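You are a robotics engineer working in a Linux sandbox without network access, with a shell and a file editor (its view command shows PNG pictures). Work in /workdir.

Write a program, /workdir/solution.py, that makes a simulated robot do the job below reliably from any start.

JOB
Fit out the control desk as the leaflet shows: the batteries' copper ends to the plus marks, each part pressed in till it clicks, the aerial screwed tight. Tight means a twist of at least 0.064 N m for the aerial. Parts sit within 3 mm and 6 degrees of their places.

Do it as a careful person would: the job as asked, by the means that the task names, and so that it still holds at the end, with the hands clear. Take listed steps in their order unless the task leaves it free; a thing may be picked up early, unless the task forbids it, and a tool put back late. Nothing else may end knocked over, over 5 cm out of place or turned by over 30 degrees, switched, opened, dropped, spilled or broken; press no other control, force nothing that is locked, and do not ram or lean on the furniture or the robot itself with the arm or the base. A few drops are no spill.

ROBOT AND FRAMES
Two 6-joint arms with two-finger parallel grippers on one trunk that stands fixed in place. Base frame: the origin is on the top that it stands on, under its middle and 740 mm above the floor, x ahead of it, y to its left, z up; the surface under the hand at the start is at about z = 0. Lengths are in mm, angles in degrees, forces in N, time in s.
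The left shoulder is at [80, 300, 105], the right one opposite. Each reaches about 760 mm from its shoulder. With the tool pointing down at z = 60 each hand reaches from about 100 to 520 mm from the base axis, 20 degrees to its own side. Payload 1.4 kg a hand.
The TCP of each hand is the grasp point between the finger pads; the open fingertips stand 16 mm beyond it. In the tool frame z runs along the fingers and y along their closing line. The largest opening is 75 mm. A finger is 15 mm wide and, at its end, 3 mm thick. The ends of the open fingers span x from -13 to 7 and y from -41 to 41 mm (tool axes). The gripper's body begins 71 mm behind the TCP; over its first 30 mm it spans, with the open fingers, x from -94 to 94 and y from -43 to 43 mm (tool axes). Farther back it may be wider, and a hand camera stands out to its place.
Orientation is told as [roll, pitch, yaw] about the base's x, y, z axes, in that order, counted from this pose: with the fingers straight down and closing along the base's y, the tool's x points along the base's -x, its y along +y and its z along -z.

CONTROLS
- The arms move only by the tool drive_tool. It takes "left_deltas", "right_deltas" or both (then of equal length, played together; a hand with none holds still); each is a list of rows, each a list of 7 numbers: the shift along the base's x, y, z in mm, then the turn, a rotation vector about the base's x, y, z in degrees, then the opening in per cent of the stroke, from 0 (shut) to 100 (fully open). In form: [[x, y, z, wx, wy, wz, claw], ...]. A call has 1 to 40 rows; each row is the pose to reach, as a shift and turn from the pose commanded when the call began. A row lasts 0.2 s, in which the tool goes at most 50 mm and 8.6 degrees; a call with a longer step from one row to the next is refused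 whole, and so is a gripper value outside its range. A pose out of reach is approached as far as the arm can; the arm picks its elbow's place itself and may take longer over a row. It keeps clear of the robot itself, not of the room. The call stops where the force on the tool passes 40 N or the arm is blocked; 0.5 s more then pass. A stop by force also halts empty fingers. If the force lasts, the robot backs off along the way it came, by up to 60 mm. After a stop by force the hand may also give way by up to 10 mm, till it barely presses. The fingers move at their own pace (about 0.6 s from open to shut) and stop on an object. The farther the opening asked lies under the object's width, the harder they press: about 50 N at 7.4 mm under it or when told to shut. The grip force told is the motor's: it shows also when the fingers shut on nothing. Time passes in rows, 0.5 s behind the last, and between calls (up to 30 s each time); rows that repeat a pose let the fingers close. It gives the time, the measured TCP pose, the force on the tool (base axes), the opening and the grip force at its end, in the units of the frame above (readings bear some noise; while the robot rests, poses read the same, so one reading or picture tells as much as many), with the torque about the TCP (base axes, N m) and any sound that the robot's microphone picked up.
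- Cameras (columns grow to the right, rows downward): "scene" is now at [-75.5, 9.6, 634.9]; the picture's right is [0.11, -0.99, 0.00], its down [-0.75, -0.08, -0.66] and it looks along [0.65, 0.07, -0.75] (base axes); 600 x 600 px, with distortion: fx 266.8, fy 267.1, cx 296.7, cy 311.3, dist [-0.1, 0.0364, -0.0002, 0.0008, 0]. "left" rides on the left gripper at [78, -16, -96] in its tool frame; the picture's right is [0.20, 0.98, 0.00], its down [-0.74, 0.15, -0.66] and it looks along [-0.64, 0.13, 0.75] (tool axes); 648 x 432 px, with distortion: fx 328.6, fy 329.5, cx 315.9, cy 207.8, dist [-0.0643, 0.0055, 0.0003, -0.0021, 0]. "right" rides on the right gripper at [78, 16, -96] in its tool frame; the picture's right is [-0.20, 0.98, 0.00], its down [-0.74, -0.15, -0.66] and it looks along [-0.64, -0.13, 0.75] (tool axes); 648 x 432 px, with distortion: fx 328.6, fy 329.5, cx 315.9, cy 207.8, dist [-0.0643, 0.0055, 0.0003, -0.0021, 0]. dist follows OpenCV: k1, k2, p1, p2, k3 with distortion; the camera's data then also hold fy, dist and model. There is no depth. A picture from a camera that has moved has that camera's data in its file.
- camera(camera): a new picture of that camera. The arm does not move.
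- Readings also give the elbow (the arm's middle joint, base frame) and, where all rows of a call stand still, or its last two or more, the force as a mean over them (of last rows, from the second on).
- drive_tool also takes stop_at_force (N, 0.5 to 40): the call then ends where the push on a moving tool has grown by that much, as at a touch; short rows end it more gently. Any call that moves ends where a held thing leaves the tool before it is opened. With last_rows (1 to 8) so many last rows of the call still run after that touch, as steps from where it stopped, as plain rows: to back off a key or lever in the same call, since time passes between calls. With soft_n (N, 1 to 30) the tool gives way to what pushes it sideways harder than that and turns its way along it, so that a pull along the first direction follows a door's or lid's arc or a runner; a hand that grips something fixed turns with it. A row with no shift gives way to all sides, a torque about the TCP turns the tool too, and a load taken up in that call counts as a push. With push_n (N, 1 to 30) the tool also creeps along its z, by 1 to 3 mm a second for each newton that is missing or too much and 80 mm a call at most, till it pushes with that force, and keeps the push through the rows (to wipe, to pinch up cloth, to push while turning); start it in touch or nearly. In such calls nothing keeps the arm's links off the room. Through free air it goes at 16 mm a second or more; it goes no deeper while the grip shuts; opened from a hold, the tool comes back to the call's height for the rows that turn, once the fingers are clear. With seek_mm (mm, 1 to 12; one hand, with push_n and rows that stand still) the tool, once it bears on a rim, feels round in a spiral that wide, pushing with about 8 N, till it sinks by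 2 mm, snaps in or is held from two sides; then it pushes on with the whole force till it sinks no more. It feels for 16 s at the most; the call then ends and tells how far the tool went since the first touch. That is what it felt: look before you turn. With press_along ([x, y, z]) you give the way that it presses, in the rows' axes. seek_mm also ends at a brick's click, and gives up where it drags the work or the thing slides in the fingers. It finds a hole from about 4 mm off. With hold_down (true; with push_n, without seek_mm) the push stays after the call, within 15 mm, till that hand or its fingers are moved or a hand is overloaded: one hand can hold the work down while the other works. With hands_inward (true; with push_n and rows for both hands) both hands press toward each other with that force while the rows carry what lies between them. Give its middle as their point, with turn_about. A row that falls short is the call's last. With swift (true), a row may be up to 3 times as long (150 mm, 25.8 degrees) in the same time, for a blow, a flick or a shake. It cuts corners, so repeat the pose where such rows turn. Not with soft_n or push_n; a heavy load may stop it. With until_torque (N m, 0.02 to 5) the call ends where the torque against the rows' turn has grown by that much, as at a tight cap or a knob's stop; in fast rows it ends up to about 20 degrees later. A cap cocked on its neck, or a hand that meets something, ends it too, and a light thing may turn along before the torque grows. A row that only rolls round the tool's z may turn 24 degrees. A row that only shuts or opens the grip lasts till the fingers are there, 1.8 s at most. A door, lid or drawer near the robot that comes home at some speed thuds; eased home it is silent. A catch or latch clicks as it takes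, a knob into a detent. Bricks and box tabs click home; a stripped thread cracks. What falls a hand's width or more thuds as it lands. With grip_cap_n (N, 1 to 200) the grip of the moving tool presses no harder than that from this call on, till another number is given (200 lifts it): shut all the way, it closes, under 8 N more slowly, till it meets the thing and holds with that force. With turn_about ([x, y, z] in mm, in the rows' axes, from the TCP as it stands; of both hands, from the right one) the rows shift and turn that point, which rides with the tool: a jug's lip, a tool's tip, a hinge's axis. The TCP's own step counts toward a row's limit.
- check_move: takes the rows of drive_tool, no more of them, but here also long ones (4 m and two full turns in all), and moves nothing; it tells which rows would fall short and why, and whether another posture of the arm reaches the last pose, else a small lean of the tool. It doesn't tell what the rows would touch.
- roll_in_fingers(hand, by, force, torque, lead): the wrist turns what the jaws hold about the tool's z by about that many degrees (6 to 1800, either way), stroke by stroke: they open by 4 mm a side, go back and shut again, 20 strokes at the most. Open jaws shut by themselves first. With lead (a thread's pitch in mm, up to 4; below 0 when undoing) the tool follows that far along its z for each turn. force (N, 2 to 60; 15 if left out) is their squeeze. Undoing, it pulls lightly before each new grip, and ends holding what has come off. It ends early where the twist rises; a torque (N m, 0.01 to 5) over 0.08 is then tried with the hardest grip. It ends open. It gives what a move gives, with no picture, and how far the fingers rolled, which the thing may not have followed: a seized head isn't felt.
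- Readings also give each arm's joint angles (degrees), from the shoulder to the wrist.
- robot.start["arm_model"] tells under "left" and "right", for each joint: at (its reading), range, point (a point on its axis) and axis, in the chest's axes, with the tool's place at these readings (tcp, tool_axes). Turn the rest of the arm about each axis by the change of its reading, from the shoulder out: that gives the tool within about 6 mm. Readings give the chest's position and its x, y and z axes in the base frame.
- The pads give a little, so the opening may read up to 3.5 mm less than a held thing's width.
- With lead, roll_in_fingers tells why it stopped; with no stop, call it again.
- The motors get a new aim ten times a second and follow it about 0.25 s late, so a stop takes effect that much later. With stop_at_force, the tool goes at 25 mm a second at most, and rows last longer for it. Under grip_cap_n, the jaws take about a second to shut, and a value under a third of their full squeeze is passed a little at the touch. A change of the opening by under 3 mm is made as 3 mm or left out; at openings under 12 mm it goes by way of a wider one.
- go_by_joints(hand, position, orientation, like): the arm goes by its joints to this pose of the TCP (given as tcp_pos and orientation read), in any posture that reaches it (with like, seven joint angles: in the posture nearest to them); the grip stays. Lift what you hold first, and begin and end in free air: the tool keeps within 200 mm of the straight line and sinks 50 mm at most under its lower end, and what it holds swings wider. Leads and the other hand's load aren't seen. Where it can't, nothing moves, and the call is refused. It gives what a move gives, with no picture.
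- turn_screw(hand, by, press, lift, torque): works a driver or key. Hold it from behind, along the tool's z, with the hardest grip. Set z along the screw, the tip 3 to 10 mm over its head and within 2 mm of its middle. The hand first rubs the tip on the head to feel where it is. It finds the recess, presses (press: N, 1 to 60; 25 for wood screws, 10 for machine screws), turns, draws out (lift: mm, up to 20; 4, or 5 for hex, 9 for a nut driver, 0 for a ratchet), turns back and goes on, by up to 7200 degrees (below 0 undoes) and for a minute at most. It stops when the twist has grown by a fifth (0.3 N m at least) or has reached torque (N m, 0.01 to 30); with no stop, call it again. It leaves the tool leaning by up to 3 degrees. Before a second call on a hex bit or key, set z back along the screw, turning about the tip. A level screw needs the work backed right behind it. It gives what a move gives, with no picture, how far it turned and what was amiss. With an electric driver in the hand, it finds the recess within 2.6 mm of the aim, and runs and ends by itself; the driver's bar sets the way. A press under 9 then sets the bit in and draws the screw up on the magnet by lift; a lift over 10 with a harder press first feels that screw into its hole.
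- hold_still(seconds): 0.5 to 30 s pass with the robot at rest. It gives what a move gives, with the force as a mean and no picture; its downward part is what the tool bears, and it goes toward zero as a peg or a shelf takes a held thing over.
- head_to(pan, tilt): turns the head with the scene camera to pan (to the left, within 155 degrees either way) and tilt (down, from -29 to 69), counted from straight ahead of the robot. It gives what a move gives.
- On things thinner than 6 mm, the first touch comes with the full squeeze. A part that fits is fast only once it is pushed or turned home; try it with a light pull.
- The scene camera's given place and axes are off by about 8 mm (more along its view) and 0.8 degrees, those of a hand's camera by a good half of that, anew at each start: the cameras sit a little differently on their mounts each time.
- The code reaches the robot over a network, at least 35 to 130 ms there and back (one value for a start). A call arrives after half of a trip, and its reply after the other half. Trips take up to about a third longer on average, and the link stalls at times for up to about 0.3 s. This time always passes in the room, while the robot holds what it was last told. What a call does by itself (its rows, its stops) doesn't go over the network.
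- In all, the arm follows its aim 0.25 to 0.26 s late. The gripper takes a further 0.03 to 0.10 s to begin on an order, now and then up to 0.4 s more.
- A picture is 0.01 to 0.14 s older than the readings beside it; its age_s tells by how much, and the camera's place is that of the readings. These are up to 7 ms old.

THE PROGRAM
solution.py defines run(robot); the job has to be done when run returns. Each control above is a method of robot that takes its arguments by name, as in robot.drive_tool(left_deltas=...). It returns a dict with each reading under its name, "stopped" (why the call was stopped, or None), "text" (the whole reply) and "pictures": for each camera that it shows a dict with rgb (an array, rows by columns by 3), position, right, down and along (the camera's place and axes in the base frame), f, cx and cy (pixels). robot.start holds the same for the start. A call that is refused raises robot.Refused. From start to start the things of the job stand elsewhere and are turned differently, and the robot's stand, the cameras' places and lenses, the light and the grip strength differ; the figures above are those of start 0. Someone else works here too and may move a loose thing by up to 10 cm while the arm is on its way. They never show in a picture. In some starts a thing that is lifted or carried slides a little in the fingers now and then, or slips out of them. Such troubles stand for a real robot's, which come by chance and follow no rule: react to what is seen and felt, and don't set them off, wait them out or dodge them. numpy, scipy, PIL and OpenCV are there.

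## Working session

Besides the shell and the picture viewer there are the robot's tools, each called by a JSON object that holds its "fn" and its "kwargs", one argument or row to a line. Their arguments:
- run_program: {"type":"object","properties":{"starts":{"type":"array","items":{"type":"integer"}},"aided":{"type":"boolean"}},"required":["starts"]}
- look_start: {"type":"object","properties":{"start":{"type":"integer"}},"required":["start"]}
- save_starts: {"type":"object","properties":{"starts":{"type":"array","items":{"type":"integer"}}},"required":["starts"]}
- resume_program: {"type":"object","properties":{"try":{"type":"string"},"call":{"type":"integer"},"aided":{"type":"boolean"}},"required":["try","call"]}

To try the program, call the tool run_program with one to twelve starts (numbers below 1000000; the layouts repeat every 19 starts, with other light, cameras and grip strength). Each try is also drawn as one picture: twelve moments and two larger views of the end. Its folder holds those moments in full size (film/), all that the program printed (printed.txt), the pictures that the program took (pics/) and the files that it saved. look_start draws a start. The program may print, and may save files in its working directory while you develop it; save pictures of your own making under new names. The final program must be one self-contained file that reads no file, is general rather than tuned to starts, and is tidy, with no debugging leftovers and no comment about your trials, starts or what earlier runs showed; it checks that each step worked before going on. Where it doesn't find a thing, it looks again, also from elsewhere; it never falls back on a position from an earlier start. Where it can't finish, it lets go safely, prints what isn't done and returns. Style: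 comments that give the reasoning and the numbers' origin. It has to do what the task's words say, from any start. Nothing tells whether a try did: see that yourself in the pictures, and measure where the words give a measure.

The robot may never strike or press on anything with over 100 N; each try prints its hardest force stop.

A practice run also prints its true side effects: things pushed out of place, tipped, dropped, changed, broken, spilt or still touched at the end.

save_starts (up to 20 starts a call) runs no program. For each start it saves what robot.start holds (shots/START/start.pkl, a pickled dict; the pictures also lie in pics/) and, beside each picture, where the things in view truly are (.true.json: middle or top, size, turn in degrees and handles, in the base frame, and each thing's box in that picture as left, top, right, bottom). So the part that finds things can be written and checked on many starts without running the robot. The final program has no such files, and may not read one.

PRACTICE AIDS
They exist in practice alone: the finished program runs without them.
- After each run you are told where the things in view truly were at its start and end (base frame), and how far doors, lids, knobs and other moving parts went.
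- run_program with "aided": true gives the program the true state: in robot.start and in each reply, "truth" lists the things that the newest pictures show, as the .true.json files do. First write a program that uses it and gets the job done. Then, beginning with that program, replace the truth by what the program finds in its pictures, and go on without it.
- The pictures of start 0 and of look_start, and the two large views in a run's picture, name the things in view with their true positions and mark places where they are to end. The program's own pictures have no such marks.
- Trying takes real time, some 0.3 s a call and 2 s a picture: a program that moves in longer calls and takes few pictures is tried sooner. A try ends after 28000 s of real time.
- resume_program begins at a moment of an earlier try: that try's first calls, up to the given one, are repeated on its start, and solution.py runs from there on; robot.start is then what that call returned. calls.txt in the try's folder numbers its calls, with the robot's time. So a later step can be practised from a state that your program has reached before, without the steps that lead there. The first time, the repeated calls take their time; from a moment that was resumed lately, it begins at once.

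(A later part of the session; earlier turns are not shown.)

```bash
cd /workdir && wc -l src/*.py dev/*.py && cat src/10_geometry.py src/20_shapes.py
```

```text
   154 src/10_geometry.py
   138 src/20_shapes.py
    31 src/25_colours.py
   214 src/30_vision.py
    77 src/40_hand.py
   125 src/45_desk.py
    53 src/46_room.py
   102 src/47_parts.py
   118 src/48_finding.py
    74 src/50_space.py
    81 src/55_arm.py
    44 dev/ba0.py
    82 dev/ba1.py
    89 dev/base0.py
    11 dev/build.py
    34 dev/data.py
    29 dev/devtools.py
    70 dev/exp1.py
    40 dev/exp2.py
    19 dev/fg.py
    70 dev/fg2.py
    18 dev/kc.py
    19 dev/kc2.py
    27 dev/kin0.py
     7 dev/layouts.py
  1167 dev/lib.py
    25 dev/mock.py
    12 dev/mont.py
    28 dev/plan_view.py
    82 dev/shapefit.py
     4 dev/t1.py
    26 dev/t10.py
     7 dev/t2.py
    10 dev/t3.py
    24 dev/t4.py
    27 dev/t5.py
    13 dev/t6.py
    64 dev/t7.py
    41 dev/t8.py
    16 dev/t9.py
  3272 total
import itertools
from functools import cached_property

import cv2
import numpy as np
from scipy.spatial import ConvexHull
from scipy.spatial.transform import Rotation

cv2.setNumThreads(1)

# ---------------------------------------------------------------------------
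# Poses (4 x 4 matrices, mm and degrees; most helpers take stacks of them)
# ---------------------------------------------------------------------------

UP = np.array([0.0, 0.0, 1.0])


def shift(x=0.0, y=0.0, z=0.0):
    x, y, z = np.broadcast_arrays(x, y, z)
    pose = np.tile(np.eye(4), x.shape + (1, 1))
    pose[..., :3, 3] = np.stack([x, y, z], -1)
    return pose


def _turn(angle, i, j):
    angle = np.radians(np.asarray(angle, float))
    pose = np.tile(np.eye(4), angle.shape + (1, 1))
    pose[..., i, i] = pose[..., j, j] = np.cos(angle)
    pose[..., j, i] = np.sin(angle)
    pose[..., i, j] = -np.sin(angle)
    return pose


def rot_x(angle):
    return _turn(angle, 1, 2)


def rot_y(angle):
    return _turn(angle, 2, 0)


def rot_z(angle):
    return _turn(angle, 0, 1)


def inverse(pose):
    out = np.zeros_like(pose)
    out[..., :3, :3] = np.swapaxes(pose[..., :3, :3], -1, -2)
    out[..., :3, 3] = -np.einsum("...ij,...j->...i", out[..., :3, :3], pose[..., :3, 3])
    out[..., 3, 3] = 1.0
    return out


def apply(pose, points):
    """Points (n, 3) carried by a pose, or by each pose of a stack."""
    return np.asarray(points, float) @ np.swapaxes(pose[..., :3, :3], -1, -2) + pose[..., None, :3, 3]


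def nudged(pose, step):
    """The pose shifted by step[:3] and turned about its own origin by the rotation vector step[3:]."""
    out = pose.copy()
    out[:3, :3] = Rotation.from_rotvec(step[3:], degrees=True).as_matrix() @ pose[:3, :3]
    out[:3, 3] += step[:3]
    return out


def gap(start, end):
    """The step that nudges start onto end."""
    turn = Rotation.from_matrix(end[:3, :3] @ start[:3, :3].T).as_rotvec(degrees=True)
    return np.r_[end[:3, 3] - start[:3, 3], turn]


def apart(a, b):
    """Distance and angle between two poses."""
    step = gap(a, b)
    return norm(step[:3]), norm(step[3:])


def norm(vectors):
    return np.linalg.norm(vectors, axis=-1)


def unit(vectors):
    return vectors / (norm(vectors)[..., None] + 1e-12)


def heading(vector):
    return np.degrees(np.arctan2(vector[1], vector[0]))


def angle_between(a, b):
    return np.degrees(np.arccos(np.clip(np.sum(unit(a) * unit(b), -1), -1, 1)))


def grid(*axes):
    """All combinations of the given values, one array an axis."""
    return [a.ravel() for a in np.meshgrid(*axes, indexing="ij")]


# ---------------------------------------------------------------------------
# Arm kinematics. The lengths are those of robot.start["arm_model"]. The joints
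# are counted alike for both arms: base yaw, shoulder, elbow, wrist pitch, wrist
# yaw, roll, with all but the elbow at zero when the tool points straight ahead.
# ---------------------------------------------------------------------------

SIDE = {"left": 1, "right": -1}
BASE = {hand: np.array([60.0, 300.0 * side, 0.0]) for hand, side in SIDE.items()}
SHOULDER = (20.0, 105.0)
UPPER_ARM = 264.0
FOREARM = (245.0, 60.0)
WRIST = 74.0
TOOL_OFFSET = (44.0, 0.0, 166.3)  # the TCP lies 44 mm beside the roll axis
JOINT_MIN = np.array([-148.0, -88.0, 2.0, -88.0, -88.0, -118.0])
JOINT_MAX = np.array([148.0, 118.0, 175.0, 88.0, 88.0, 118.0])
TOOL_DOWN = rot_y(180)  # the tool's axes at orientation [0, 0, 0]


def link_frames(hand, q):
    """Frames at the shoulder, the elbow, the two wrist joints and the TCP."""
    q = np.moveaxis(np.asarray(q, float), -1, 0)
    shoulder = shift(*BASE[hand]) @ rot_z(q[0]) @ shift(SHOULDER[0], 0, SHOULDER[1]) @ rot_y(q[1])
    elbow = shoulder @ shift(z=UPPER_ARM) @ rot_y(q[2] - 90)
    pitch = elbow @ shift(FOREARM[0], 0, FOREARM[1]) @ rot_y(q[3])
    yaw = pitch @ shift(WRIST) @ rot_z(q[4])
    return shoulder, elbow, pitch, yaw, yaw @ rot_x(q[5]) @ rot_y(90) @ shift(*TOOL_OFFSET)


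def forward(hand, q):
    return link_frames(hand, q)[-1]


def solve(hand, pose):
    """Joint angles (elbow up) for a tool pose; NaN where the arm is too short."""
    wrist = pose[..., :3, 3] - pose[..., :3, :3] @ TOOL_OFFSET - BASE[hand]
    swing = np.degrees(np.arctan2(wrist[..., 1], wrist[..., 0]))
    local = rot_z(-swing) @ pose @ rot_y(-90)
    yaw = np.degrees(np.arcsin(np.clip(local[..., 1, 0], -1, 1)))
    pitch = np.degrees(np.arctan2(-local[..., 2, 0], local[..., 0, 0]))
    rest = rot_z(-yaw) @ rot_y(-pitch) @ local
    roll = np.degrees(np.arctan2(rest[..., 2, 1], rest[..., 1, 1]))
    out = norm(wrist[..., :2]) - WRIST * np.cos(np.radians(pitch)) - SHOULDER[0]
    high = wrist[..., 2] + WRIST * np.sin(np.radians(pitch)) - SHOULDER[1]
    span = np.hypot(out, high)
    cosine = (UPPER_ARM**2 + span**2 - np.hypot(*FOREARM) ** 2) / (2 * UPPER_ARM * span)
    lean = np.pi / 2 - np.arctan2(high, out) - np.arccos(np.where(abs(cosine) <= 1, cosine, np.nan))
    slope = np.degrees(np.arctan2(FOREARM[1], FOREARM[0])
                       - np.arctan2(high - UPPER_ARM * np.cos(lean), out - UPPER_ARM * np.sin(lean)))
    lean = np.degrees(lean)
    return np.stack([swing, lean, slope - lean + 90, pitch - slope, yaw, roll], -1)


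def joint_room(q):
    """Degrees left to the nearest joint stop; negative where the pose can't be reached."""
    return np.nan_to_num(np.minimum(q - JOINT_MIN, JOINT_MAX - q).min(-1), nan=-99.0)


# ---------------------------------------------------------------------------
# Shapes: everything that is looked for is a union of convex, one-coloured solids
# ---------------------------------------------------------------------------


class Solid:
    """The convex hull of some corners, with points sampled along its edges."""

    def __init__(self, corners, colour, spacing=2.0):
        self.corners, self.colour = np.array(corners, float), colour
        hull = ConvexHull(self.corners)
        self.planes = np.unique(hull.equations.round(5), axis=0)
        samples = []
        for face, neighbours in enumerate(hull.neighbors):
            for opposite, other in enumerate(neighbours):
                normals = hull.equations[[face, other], :3]
                if other > face and normals[0] @ normals[1] < 0.9999:
                    a, b = self.corners[np.delete(hull.simplices[face], opposite)]
                    count = max(1, round(norm(b - a) / spacing))
                    samples += [(a + (b - a) * (k + 0.5) / count, unit(b - a), *normals) for k in range(count)]
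        self.samples = np.array(samples)  # point, direction, the two faces' normals

    def crossing(self, origins, directions, skin):
        """Where each ray enters and leaves the solid, grown by skin (enters > leaves: a miss)."""
        height = origins @ self.planes[:, :3].T + self.planes[:, 3] - skin
        rate = directions @ self.planes[:, :3].T
        at = -height / np.where(abs(rate) < 1e-9, 1e-9, rate)
        inward = rate <= -1e-9
        return np.where(inward, at, -np.inf).max(1), np.where(inward, np.inf, at).min(1)


def block(x, y, z, colour):
    return Solid(list(itertools.product(x, y, z)), colour)


def lathed(profile, colour, centre=(0.0, 0.0), sides=24):
    """A convex solid turned about a vertical axis from (height, radius) pairs."""
    angles = np.arange(sides) * 2 * np.pi / sides
    return Solid([(centre[0] + r * np.cos(a), centre[1] + r * np.sin(a), z) for z, r in profile for a in angles], colour)


def hidden_by(solids, pose, points, eye, skin):
    """Which points the solids hide from the eye."""
    back = inverse(pose)
    points, eye = apply(back, points), apply(back, [eye])
    hidden = np.zeros(len(points), bool)
    for solid in solids:
        enters, leaves = solid.crossing(points, eye - points, skin)
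        hidden |= (enters < leaves) & (leaves > 0) & (enters < 1)
    return hidden


class Edges:
    """Edge points of a model, in its own frame, as seen from one place.

    outward points from the side that has the named colour to the side that hasn't.
    """

    def __init__(self, points, along, outward, colours):
        self.points, self.along, self.outward = points, along, outward
        self.colours = np.broadcast_to(colours, len(points))

    def __getitem__(self, chosen):
        return Edges(self.points[chosen], self.along[chosen], self.outward[chosen], self.colours[chosen])

    @staticmethod
    def joined(parts):
        return Edges(*[np.concatenate([getattr(p, name) for p in parts])
                       for name in ("points", "along", "outward", "colours")])

    @staticmethod
    def line(a, b, outward, colour, spacing, margin=0.0):
        a, b = np.array(a, float), np.array(b, float)
        a, b = a + unit(b - a) * margin, b - unit(b - a) * margin
        count = max(1, round(norm(b - a) / spacing))
        points = a + np.outer((np.arange(count) + 0.5) / count, b - a)
        return Edges(points, np.tile(unit(b - a), (count, 1)), np.tile(np.array(outward, float), (count, 1)), colour)

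    @staticmethod
    def rectangle(centre, half, colour, spacing, margin=1.5):
        corners = np.array(centre) + np.array([[-1, -1, 0], [1, -1, 0], [1, 1, 0], [-1, 1, 0]]) * [*half, 0]
        return Edges.joined([Edges.line(a, b, np.cross(unit(b - a), UP), colour, spacing, margin)
                             for a, b in zip(corners, np.roll(corners, -1, 0))])

    @staticmethod
    def circle(centre, radius, colour, count):
        outward = rot_z(np.arange(count) * 360 / count)[:, :3, 0]
        return Edges(np.array(centre) + radius * outward, np.cross(UP, outward), outward, colour)


def chamfered(x, y, z, foot, colour):
    """A block whose lower edges are cut back by foot."""
    full = itertools.product(x, y, (z[0] + foot, z[1]))
    return Solid([*full, *itertools.product((x[0] + foot, x[1] - foot), (y[0] + foot, y[1] - foot), z[:1])], colour)


class Shape:
    """Solids that move as one. With creases, the sharp edges inside its outline count too."""

    def __init__(self, solids, creases=False):
        self.solids, self.creases = solids, creases
        self.corners = np.concatenate([solid.corners for solid in solids])

    def edges(self, eye):
        found = []
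        for solid in self.solids:
            points, along, first, second = np.swapaxes(solid.samples, 0, 1)
            facing = [np.sum(normals * (eye - points), 1) > 0 for normals in (first, second)]
            rim = facing[0] != facing[1]
            crease = facing[0] & facing[1] & (np.sum(first * second, 1) < 0.5) & self.creases
            edges = Edges(points, along, first + second, np.where(rim, solid.colour, "any"))[rim | crease]
            for other in self.solids:
                if other is not solid:
                    # An edge doesn't show behind another solid, nor (unless shaded) before one of its own colour.
                    enters, leaves = other.crossing(edges.points, unit(eye - edges.points), -0.05)
                    blends = other.colour == solid.colour
                    if self.creases and blends:
                        edges.colours = np.where(enters < leaves, "any", edges.colours)
                    edges = edges[(enters > leaves) | (leaves < 0.3) & (self.creases or not blends)]
            found.append(edges)
        return Edges.joined(found)


def box(pose, x, y, z):
    """A box from its extents in the frame of the pose: (pose of its middle, half sizes)."""
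    low, high = np.array([x, y, z], float).T
    return pose @ shift(*(low + high) / 2), (high - low) / 2


def drum(pose, radius, z):
    """A round box about the z axis of the pose: (pose of its middle, [radius, half height])."""
    return pose @ shift(z=(z[0] + z[1]) / 2), np.array([radius, (z[1] - z[0]) / 2])


def placed(pose, boxes):
    return [(pose @ where, half) for where, half in boxes]
```

```bash
cd /workdir && cat src/25_colours.py src/30_vision.py src/40_hand.py
```

```text
# ---------------------------------------------------------------------------
# Colours, after a white balance on the desk's top. Hue is what glints and shadows
# change least, so most colours are a band of hue and a least saturation.
# ---------------------------------------------------------------------------

COLOURS = {  # middle hue, half width, saturation from which it begins to count, and counts fully
    "copper": (27, 9, 0.42, 0.58), "orange": (20, 10, 0.30, 0.48), "gold": (46, 9, 0.36, 0.48),
    "red": (356, 13, 0.25, 0.45), "green": (135, 35, 0.18, 0.35), "blue": (222, 18, 0.36, 0.50),
    "mat": (213, 25, 0.10, 0.18)}


def neutralising(pixels):
    """The gains that make these pixels' middle colour grey."""
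    logs = np.log(pixels.reshape(-1, 3) + 4.0)
    return np.exp(np.median(logs[:, 1:2] - logs, 0))


def likeness(rgb, colour):
    """0..1: how much white-balanced pixels look like one of the things' colours."""
    hsv = cv2.cvtColor(np.ascontiguousarray(rgb, np.float32).reshape(1, -1, 3), cv2.COLOR_RGB2HSV)
    hue, saturation, value = np.moveaxis(hsv.reshape(rgb.shape), -1, 0)
    if colour == "dark":
        return ramp(value, 0.52, 0.30) * ramp(saturation, 0.50, 0.30)
    if colour == "pale":
        return ramp(saturation, 0.24, 0.14) * ramp(value, 0.45, 0.6)
    if colour == "slate":  # the cover: the mat's hue at about half its saturation, or a glint
        return ramp(saturation, 0.28, 0.20) * ramp(rgb[..., 2] - rgb[..., 0], -0.03, 0.03) * ramp(value, 0.25, 0.40)
    middle, half, faint, full = COLOURS[colour]
    return ramp(abs((hue - middle + 180) % 360 - 180), half + 5, half - 2) * ramp(saturation, faint, full) * ramp(value, 0.06, 0.14)


# ---------------------------------------------------------------------------
# Pictures, and fitting a model's edges to them
# ---------------------------------------------------------------------------


class View:
    """One picture with its lens, the camera's best known pose and what is known to block it."""

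    def __init__(self, picture, pose=None, balance=(1.0, 1.0, 1.0)):
        self.picture = picture
        self.told = np.eye(4)
        self.told[:3] = np.array([picture[k] for k in ("right", "down", "along", "position")]).T
        self.told[:3, :3] = Rotation.from_matrix(self.told[:3, :3]).as_matrix()
        self.pose = self.told if pose is None else pose
        self.balance = np.array(balance, np.float32)
        self.size = np.array(picture["rgb"].shape[1::-1])
        self.focal = np.array([picture["f"], picture.get("fy", picture["f"])])
        self.centre = np.array([picture["cx"], picture["cy"]])
        self.distortion = np.array(picture.get("dist", np.zeros(5)), float)
        self.blocked = np.zeros(self.size[::-1], np.uint8)  # pixels covered by the hand
        self.blockers = []  # (solids, pose) of other things in the way
        self.likenesses = {}

    @property
    def eye(self):
        return self.pose[:3, 3]

    @cached_property
    def rgb(self):
        """White-balanced, slightly smoothed against grain, and scaled so that the picture's light parts are 1."""
        rgb = cv2.GaussianBlur(self.picture["rgb"].astype(np.float32), (0, 0), 0.7) * self.balance
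        return rgb / np.float32(np.percentile(rgb[::8, ::8].max(2), 80))

    def like(self, colour):
        if colour not in self.likenesses:
            self.likenesses[colour] = likeness(self.rgb, colour)
        return self.likenesses[colour]

    def project(self, points):
        local = (points - self.eye) @ self.pose[:3, :3]
        depth = np.maximum(local[..., 2], 1.0)
        x, y = local[..., 0] / depth, local[..., 1] / depth
        k1, k2, p1, p2, k3 = self.distortion
        r = np.minimum(x * x + y * y, 3.0)  # the polynomial only holds a little way past the corners
        radial = 1 + r * (k1 + r * (k2 + r * k3))
        return np.stack([x * radial + 2 * p1 * x * y + p2 * (r + 2 * x * x),
                         y * radial + 2 * p2 * x * y + p1 * (r + 2 * y * y)], -1) * self.focal + self.centre

    def rays(self, pixels):
        lens = np.array([[self.focal[0], 0, self.centre[0]], [0, self.focal[1], self.centre[1]], [0, 0, 1]])
        flat = cv2.undistortPoints(np.array(pixels, float).reshape(-1, 1, 2), lens, self.distortion)[:, 0]
        return unit(np.c_[flat, np.ones(len(flat))] @ self.pose[:3, :3].T)

    def on_plane(self, pixels, z):
        """Where the pixels' rays meet the level plane at height z."""
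        rays = self.rays(pixels)
        return self.eye + rays * ((z - self.eye[2]) / np.minimum(rays[:, 2], -1e-3))[:, None]

    def lookup(self, image, pixels):
        """The image's values at the nearest pixels."""
        index = np.clip(pixels + 0.5, 0, self.size - 1).astype(np.intp)
        return image[index[..., 1], index[..., 0]]

    def shows(self, pixels):
        """Which pixels lie in the picture and aren't covered by the hand."""
        return ((pixels > 3) & (pixels < self.size - 4)).all(-1) & (self.lookup(self.blocked, pixels) == 0)

    def sees(self, points):
        """Which points are in the picture with nothing known in the way."""
        shown = self.shows(self.project(points))
        for solids, where in self.blockers:
            shown[shown] = ~hidden_by(solids, where, points[shown], self.eye, 0.0)
        return shown

    def cover(self, solids, pose, margin):
        """Marks the solids' outline, grown by margin pixels, as blocked."""
        mask = np.zeros_like(self.blocked)
        for solid in solids:
            outline = self.project(apply(pose, np.r_[solid.corners, solid.samples[::4, 0]]))
            cv2.fillConvexPoly(mask, cv2.convexHull(np.clip(outline, -2000, 2000).round().astype(np.int32)), 1)
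        self.blocked |= cv2.dilate(mask, np.ones((2 * margin + 1,) * 2, np.uint8))

    def edges_of(self, model, pose):
        """The model's edges that should show here: world points, pixels, outward normals and colours."""
        edges = model.edges(apply(inverse(pose), [self.eye])[0])
        points = apply(pose, edges.points)
        pixels = self.project(points)
        along = self.project(apply(pose, edges.points + 0.1 * edges.along)) - pixels
        outward = self.project(apply(pose, edges.points + 0.1 * edges.outward)) - pixels
        normals = unit(along[:, ::-1] * [1, -1])
        normals *= np.where(np.sum(normals * outward, 1) < 0, -1, 1)[:, None]
        shown = self.sees(points)
        return points[shown], pixels[shown], normals[shown], edges.colours[shown]

    def nearest_edges(self, pixels, normals, colours, reach):
        """Along each normal, the offset in pixels to the likeliest edge within reach, and how clear it is."""
        offsets = np.arange(-reach - 2.0, reach + 2.01, 0.5)
        line = pixels[:, None] + normals[:, None] * offsets[:, None]
        sideways = (normals[:, ::-1] * [1, -1])[:, None]
        profile = sum(cv2.remap(self.rgb, (line + k * sideways).astype(np.float32), None, cv2.INTER_LINEAR,
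                                borderMode=cv2.BORDER_REPLICATE) for k in (-1.2, 0, 1.2)) / 3
        change = norm(profile[:, 5:-3] - profile[:, 3:-5])
        contrast = change / np.sqrt(profile[:, 4:-4].mean(2) + 0.05)
        offsets, rank = offsets[4:-4], np.sqrt(contrast)
        for colour in set(colours):
            chosen = colours == colour
            rank[chosen] *= edge_likeness(profile[chosen, :-8], profile[chosen, 8:], colour)
        peak = (change[:, 1:-1] >= change[:, :-2]) & (change[:, 1:-1] >= change[:, 2:])
        best = 1 + np.argmax(rank[:, 1:-1] * peak * np.exp(-0.7 * (offsets[1:-1] / reach) ** 2), 1)
        row = np.arange(len(best))
        a, b, c = change[row, best - 1], change[row, best], change[row, best + 1]
        found = offsets[best] + np.clip(0.25 * (a - c) / np.minimum(a - 2 * b + c, -1e-6), -0.25, 0.25)
        clear = ramp(rank[row, best], 0.10, 0.20) * peak[row, best - 1]
        return found, clear * self.shows(pixels + normals * found[:, None])


def ramp(value, zero, one):
    return np.clip((value - zero) / (one - zero), 0, 1)


def edge_likeness(inside, outside, colour):
    """How well the colours on the two sides of an edge suit the rim of a thing of this colour."""
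    if colour in ("any", "slate"):
        return 1.0
    if colour == "darker":
        return 0.3 + 0.7 * (outside.sum(-1) > inside.sum(-1))
    if colour == "dark":
        return 0.3 + 0.7 * (outside.max(-1) > inside.max(-1)) * ramp(inside.max(-1), 0.8, 0.45)
    own, other = likeness(inside, colour), likeness(outside, colour)
    return 0.3 + 0.7 * ramp(own - other, 0.0, 0.5)


class Fit:
    """A fitted pose, the share and the number of its edge points that were found, and its certainty."""

    def __init__(self, pose, share=0.0, count=0.0, information=None):
        self.pose, self.share, self.count, self.information = pose, share, count, information
        self.score, self.view = share, None


EDGE_NOISE = 0.8  # px; more than the scatter, as neighbouring edge points err alike


def fit(model, pose, views, spread, reaches=(6, 3, 2), prior=None):
    """Moves the model until its edges lie on the pictures' edges (robust Gauss-Newton).

    spread: how far the pose may stray from the prior (the starting pose if left out), either
    six standard deviations (shift, turn; base axes) or an information matrix.
    """
    prior = pose if prior is None else prior
    trust = np.diag(1.0 / np.square(spread)) if np.ndim(spread) == 1 else spread
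    result = Fit(pose)
    for reach in reaches:
        slopes, misses, weights = [], [], []
        for view in views:
            points, pixels, normals, colours = view.edges_of(model, pose)
            if len(points) == 0:
                continue
            found, clear = view.nearest_edges(pixels, normals, colours, reach)
            slope = np.stack([np.sum((view.project(points + 0.1 * axis) - pixels) * normals, 1) / 0.1
                              for axis in np.eye(3)], 1)
            slopes.append(np.c_[slope, np.radians(np.cross(points - pose[:3, 3], slope))])
            misses.append(found)
            weights.append(clear)
        if not slopes:
            return Fit(pose)
        slopes, misses, clear = np.concatenate(slopes), np.concatenate(misses), np.concatenate(weights)
        step, pull = np.zeros(6), trust @ gap(pose, prior)
        for scale in np.array([1.0, 0.6, 0.4, 0.25, 0.25]) * reach:
            weights = clear / (1 + ((misses - slopes @ step) / scale) ** 2) ** 2 / EDGE_NOISE**2
            information = slopes.T @ (slopes * weights[:, None])
            step = np.linalg.solve(information + trust, slopes.T @ (weights * misses) + pull)
        pose = nudged(pose, step)
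        count = np.sum(clear * ramp(abs(misses - slopes @ step), 1.2, 0.6))
        result = Fit(pose, count / len(clear), count, information)
    return result


def edge_field(view, blur):
    """At each pixel a vector across the edge there, of nearly unit length where the edge is clear."""
    grey = cv2.GaussianBlur(np.sqrt(view.rgb.mean(2)), (0, 0), blur)
    slope = np.dstack([cv2.Sobel(grey, -1, 1, 0), cv2.Sobel(grey, -1, 0, 1)])
    return slope / (norm(slope)[..., None] + 0.08 / blur)


def edge_scores(view, field, pixels, normals):
    """For stacks of edge pixels: how strongly the picture has edges there that run the same way."""
    return (np.sum(view.lookup(field, pixels) * normals, -1) ** 2 * view.shows(pixels)).sum(-1)


PLAN_STEP = 4.0


def plan_of(view, image, z):
    """The image as seen from straight above, for things at height z: (x, y, values)."""
    x, y = np.meshgrid(np.arange(-40, 640, PLAN_STEP), np.arange(-560, 560, PLAN_STEP), indexing="ij")
    points = np.c_[x.ravel(), y.ravel(), np.full(x.size, z)]
    values = view.lookup(image, view.project(points)) * view.sees(points)
    return x, y, values.reshape(x.shape).astype(np.float32)


def match_plan(plan, template, radius, yaws):
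    """For each yaw the best place of a template (a function of x and y): (score, x, y, yaw), best first."""
    x, y, values = plan
    reach = np.arange(-(radius // PLAN_STEP), radius // PLAN_STEP + 1) * PLAN_STEP
    around = np.c_[(*grid(reach, reach), np.zeros(len(reach) ** 2))]
    found = []
    for yaw in yaws:
        weights = template(apply(rot_z(-yaw), around)[:, :2]).reshape(len(reach), -1).astype(np.float32)
        match = cv2.filter2D(values, -1, weights / weights.clip(0).sum(), borderType=cv2.BORDER_CONSTANT)
        found.append((match.max(), x.flat[match.argmax()], y.flat[match.argmax()], yaw))
    return sorted(found, reverse=True)


# ---------------------------------------------------------------------------
# The hand as its own camera sees it (tool frame; the right hand is the left's mirror image)
# ---------------------------------------------------------------------------

OPEN = 75.0
TIP = 16.0  # the fingertips lie this far beyond the TCP
FRONT = 6.4  # x of the fingers' flat side, which faces the camera

# A finger's outline as (x, distance from its pad, z), triangulated from pictures at several openings.
FINGER_OUTER = [(FRONT, 2.7, TIP), (FRONT, 7.6, -11.9), (FRONT, 23.7, -50.4)]
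FINGER_BACK = [(-4.2, 0.0, TIP), (-19.4, 0.0, -1.7), (-68.3, 3.6, -55.0)]


def nominal_mount(hand):
    """The hand camera's pose in the tool frame, as the robot reports it."""
    side = SIDE[hand]
    mount = shift(78.2, -16.3 * side, -96.5)
    axes = [[0.2029 * side, 0.9792, 0.0], [-0.7386, 0.153 * side, -0.6568], [-0.6428, 0.1331 * side, 0.7544]]
    mount[:3, :3] = Rotation.from_matrix(np.transpose(axes)).as_matrix()
    return mount


def finger_points(points, side, width):
    return (np.array(points, float) + [0, width / 2, 0]) * [1, side, 1]


class FingerOutline:
    """The open fingers' outline: it tells how the camera really sits on its mount."""

    def __init__(self, hand, width):
        lines = []
        for side in (-1, 1):
            outer, back = finger_points(FINGER_OUTER, side, width), finger_points(FINGER_BACK, side, width)
            for a, b, outward, part in ((outer[0], outer[1], [0, side, 0], 0.8), (outer[1], outer[2], [0, side, 0], 0.85),
                                        (back[0], back[1], [-1, 0, 1], 0.9), (back[1], back[2], [-1, 0, 1], 0.6)):
                lines.append(Edges.line(a + 0.12 * (b - a), a + part * (b - a), outward, "darker", 2.0))
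            tip = finger_points([(FRONT, 0, TIP)], side, width)[0]
            if side == SIDE[hand]:  # only the finger farther from the camera shows its tip's end
                lines.append(Edges.line(tip, back[0], [0, 0, 1], "darker", 1.2, 2.0))
        self.outline = Edges.joined(lines)

    def edges(self, eye):
        return self.outline


FINGER_SOLIDS = {
    side: [Solid(finger_points(corners, side, 0.0), "dark", 8.0) for corners in (
        [(FRONT, 0, TIP), (FRONT, 0, -12), *FINGER_OUTER[:2], *FINGER_BACK[:2], (-4.2, 2.7, TIP), (-28, 0, -12), (-28, 7.6, -12)],
        [(FRONT, 0, -12), (-28, 0, -12), (-28, 7.6, -12), *FINGER_OUTER[1:], (FRONT, 0, -70), (FRONT, 26, -62),
         (FRONT, 26, -70), (-70, 0, -55), (-70, 24, -55)])]
    for side in (-1, 1)}
HAND_RAIL = [block((-40, 7), (-66, 66), (-72, -59), "dark")]


def cover_hand(view, tool, width):
    for side, solids in FINGER_SOLIDS.items():
        view.cover(solids, tool @ shift(y=side * width / 2), 3)
    view.cover(HAND_RAIL, tool, 3)


def find_mount(hand, pictures):
    """The camera's true pose on the hand, from pictures with open fingers.

    Averaging them blurs the backgrounds away and leaves the fingers sharp.
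    """
    view = View(dict(pictures[0], rgb=np.mean([p["rgb"] for p in pictures], 0)), nominal_mount(hand))
    model = FingerOutline(hand, OPEN)
    # Mounts are off by some 4 mm (more along the view) and 0.5 degrees.
    across, along = np.arange(-12, 12.1, 1.2), np.arange(-18, 18.1, 3.0)
    steps = np.stack(grid(across, across, along), 1) @ view.pose[:3, :3].T
    points, _, normals, _ = view.edges_of(model, np.eye(4))
    scores = edge_scores(view, edge_field(view, 2.0), view.project(points + steps[:, None]), normals)
    fits = [fit(model, shift(*steps[k]), [view], [8, 8, 8, 0.2, 0.2, 0.2], (5, 3, 2, 2)) for k in np.argsort(-scores)[:6]]
    best = max(fits, key=lambda f: f.share)
    return inverse(best.pose) @ view.pose, best.share
```

```bash
cd /workdir && cat src/45_desk.py src/46_room.py
```

```text
# ---------------------------------------------------------------------------
# The control desk. Its frame: the middle of its top face, x toward KEY and PITCH,
# y toward the row of sockets. Sizes were measured from hand-camera pictures.
# ---------------------------------------------------------------------------

BOARD_TOP = 9.0
DESK_HEIGHT = 36.0
DESK_TOP = BOARD_TOP + DESK_HEIGHT
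DESK_HALF = (117.0, 67.0)
BAY, BAY_HALF, BAY_FLOOR = (0.0, -18.0), (59.0, 39.0), -22.0
CRADLES = [(x, y) for y in (-1.0, -35.0) for x in (-28.0, 28.0)]
STICK_POCKETS = [(-89.0, -18.0), (89.0, -18.0)]
AERIAL_STUD, RADIO_POCKET, TRIM_SHAFT, KEY_HOLE = (-88.0, 44.0), (-32.0, 44.0), (32.0, 44.0), (88.0, 44.0)
DESK_BODY = [block((-117, 117), (-67, 67), (-DESK_HEIGHT, -0.5), "pale")]


class DeskOutline:
    """The desk's rims and printed marks."""

    def __init__(self):
        self.bay_covered = False
        self.top = Edges.joined(
            [Edges.rectangle((*centre, 0), (16, 16), "darker", 3.0) for centre in STICK_POCKETS]
            + [Edges.rectangle((*RADIO_POCKET, 0), (22, 11), "darker", 3.0),
               Edges.circle((*KEY_HOLE, 0), 9.3, "red", 24),
               Edges.rectangle((0, 0, 0), DESK_HALF, "any", 6.0, 7.0)])
        self.bay = Edges.rectangle((*BAY, 0), BAY_HALF, "darker", 4.0)
        self.marks = Edges.joined([Edges.rectangle((*centre, -21.7), (22.9, 5.86), "darker", 4.0) for centre in CRADLES])

    def edges(self, eye):
        if self.bay_covered:
            return self.top
        points = self.marks.points
        at_rim = points + (eye - points) * (-points[:, 2] / (eye[2] - points[:, 2]))[:, None]
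        return Edges.joined([self.top, self.bay, self.marks[(abs(at_rim[:, :2] - BAY) < np.array(BAY_HALF) - 1).all(1)]])


def desk_pose(x, y, yaw):
    return shift(x, y, DESK_TOP) @ rot_z(yaw)


def desk_from_above(view):
    """The desk's rough (x, y, yaw) in a wide picture, by its pale top with the bay in it, and a score."""
    def template(local):
        beyond = (abs(local) - DESK_HALF).max(1)
        top = (beyond < 0) & (abs(local - BAY) > BAY_HALF).any(1)
        return np.where(top, 1.0, np.where(beyond < 0, -0.2, -0.7 * (beyond < 16)))

    score, x, y, yaw = match_plan(plan_of(view, view.like("pale"), DESK_TOP), template, 150, np.arange(-180, 180, 4.0))[0]
    # The outline looks the same turned by half a turn; the rims inside tell the two apart.
    fits = [fit(DeskOutline(), desk_pose(x, y, yaw + flip), [view], [10, 10, 0.1, 0.1, 0.1, 4], (3, 2, 1.5)) for flip in (0, 180)]
    pose = max(fits, key=lambda f: f.count).pose
    return np.array([pose[0, 3], pose[1, 3], heading(pose[:2, 0])]), score


def search_desk(model, view, pose, span, turn):
    """Fits the desk in a hand's picture where it may be off by span mm and turn degrees."""
    points, _, normals, _ = view.edges_of(model, pose)
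    points, normals = points[::2] - pose[:3, 3], normals[::2]
    across = np.arange(-span, span + 0.1, 3.0)
    shifts = np.stack(grid(across, across, [-8.0, 0.0, 8.0]), 1)
    field, starts = edge_field(view, 2.5), []
    for yaw in np.arange(-turn, turn + 0.1, 2.5):
        scores = edge_scores(view, field, view.project(apply(rot_z(yaw), points) + pose[:3, 3] + shifts[:, None]), normals)
        starts += [(scores[k], np.r_[shifts[k], 0, 0, yaw]) for k in np.argsort(-scores)[:3]]
    starts.sort(key=lambda s: -s[0])
    return max((fit(model, nudged(pose, step), [view], [10, 10, 10, 4, 4, 4], (10, 7, 4, 3, 2)) for _, step in starts[:6]),
               key=lambda f: f.count)


class Calibration:
    """A Kalman filter for where the hands truly are, fed by their views of the desk.

    The tool's true pose differs from the read one mainly by a steady offset of each joint,
    plus a small shift of the arm's base. The desk's (x, y, yaw) is estimated along with them.
    """

    SLOTS = {"left": slice(0, 9), "right": slice(9, 18)}
    DESK = slice(18, 21)

    def __init__(self):
        self.state = np.zeros(21)
        self.cover = np.diag(np.square([1, 1, 1, 2.5, 2.5, 2.5, 4, 4, 2] * 2 + [1, 1, 1]))

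    @property
    def desk(self):
        return desk_pose(*self.state[self.DESK])

    def doubt_desk(self, mm, degrees, guess=None):
        if guess is not None:
            self.state[self.DESK] = guess
        self.cover[self.DESK, self.DESK] += np.diag(np.square([mm, mm, degrees]))

    def tool(self, hand, q, state=None):
        """The true tool pose at the read joint angles q."""
        own = (self.state if state is None else state)[self.SLOTS[hand]]
        return shift(*own[6:]) @ forward(hand, q + own[:6])

    def joints(self, hand, tool):
        """The joint angles that are read when the tool truly is at this pose."""
        own = self.state[self.SLOTS[hand]]
        return solve(hand, shift(*-own[6:]) @ tool) - own[:6]

    def learn(self, hand, q, seen):
        """Takes in the desk as fitted in a picture that was placed by the present calibration."""
        tool = self.tool(hand, q)

        def miss(state):
            return gap(tool @ inverse(self.tool(hand, q, state)) @ desk_pose(*state[self.DESK]), seen.pose)

        # Steady offsets explain the readings to about 0.6 mm and 0.15 degrees.
        noise = np.linalg.inv(seen.information + 1e-3 * np.eye(6)) + np.diag(np.square([0.7] * 3 + [0.17] * 3))
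        state = self.state
        for _ in range(2):
            now = miss(state)
            slope = np.stack([(now - miss(state + 0.01 * e)) / 0.01 for e in np.eye(21)], 1)
            expected = slope @ self.cover @ slope.T + noise
            innovation = now + slope @ (state - self.state)
            gain = self.cover @ slope.T @ np.linalg.inv(expected)
            state = self.state + gain @ innovation
        surprise = innovation @ np.linalg.solve(expected, innovation)
        self.state, self.cover = state, self.cover - gain @ slope @ self.cover
        return surprise


# ---------------------------------------------------------------------------
# What stands round the desk: the board with its holders, and the leaflet.
# Both frames have x away from the robot.
# ---------------------------------------------------------------------------

BOARD_HALF = (150.0, 310.0)
LEVEL = [8, 8, 2, 0.3, 0.3, 2]  # how far a fit may move a big thing that stands level
PLUG_STAND = (-108.0, -250.0)
BOARD_SLAB = box(np.eye(4), (-150, 150), (-310, 310), (-BOARD_TOP, 0))
STAND_BLOCK = box(shift(*PLUG_STAND), (-14, 14), (-16, 16), (0, 14))
STAND_BODY = [block((-122, -94), (-266, -234), (0, 13.5), "any")]
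BATTERY_PEGS = [box(shift(row + side, y), (-2, 2), (-2, 2), (0, 2.5))
                for row in (-111, -65, -19, 27) for side in (-8.3, 8.3) for y in (186, 224)]
LEAFLET_LEAN = rot_y(30)
LEAFLET_SHEET = box(LEAFLET_LEAN, (0, 60), (-210, 210), (0, 305))
LEAFLET_BODY = [Solid(apply(LEAFLET_LEAN, list(itertools.product((1, 20), (-210, 210), (0, 305)))), "pale", 50)]


class Outline:
    """A model whose edges are the same from everywhere."""

    def __init__(self, *edges):
        self.outline = Edges.joined(edges)

    def edges(self, eye):
        return self.outline


MAT_OUTLINE = Outline(Edges.rectangle((0, 0, 0), np.array(BOARD_HALF) - 3, "mat", 8.0, 6.0))
_corners = apply(LEAFLET_LEAN, [(0, -210, 150), (0, -210, 1), (0, 210, 1), (0, 210, 150)])
LEAFLET_OUTLINE = Outline(*[Edges.line(a, b, outward, "pale", 6.0, 4.0) for a, b, outward in zip(
    _corners, _corners[1:], ((0, -1, 0), (0, 0, -1), (0, 1, 0)))])


def board_from_above(view):
    def template(local):
        beyond = (abs(local) - BOARD_HALF).max(1)
        return np.where(beyond < 0, 1.0, -2.0 * (beyond < 30))

    score, x, y, yaw = match_plan(plan_of(view, view.like("mat"), BOARD_TOP), template, 380, np.arange(-24, 25, 3.0))[0]
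    return fit(MAT_OUTLINE, shift(x, y, BOARD_TOP) @ rot_z(yaw), [view], LEVEL, (6, 4, 3, 2)), score


def leaflet_from_above(view, board):
    """The leaflet stands behind the board: pale inside its foot and lower sides, not pale outside."""
    edges = LEAFLET_OUTLINE.outline[LEAFLET_OUTLINE.outline.points[:, 2] < 70][::2]
    x, y, yaw = grid(np.arange(0, 140, 5.0), np.arange(-280, 281, 8.0), np.arange(-16, 17, 4.0))
    poses = board @ shift(BOARD_HALF[0] + x, y, -BOARD_TOP) @ rot_z(yaw)
    pale = cv2.GaussianBlur(view.like("pale"), (0, 0), 1.0)
    inside, outside = (view.lookup(pale, view.project(apply(poses, edges.points + k * edges.outward))) for k in (-6, 8))
    return fit(LEAFLET_OUTLINE, poses[np.argmax((inside - outside).sum(1))], [view], LEVEL, (4, 3, 2))
```

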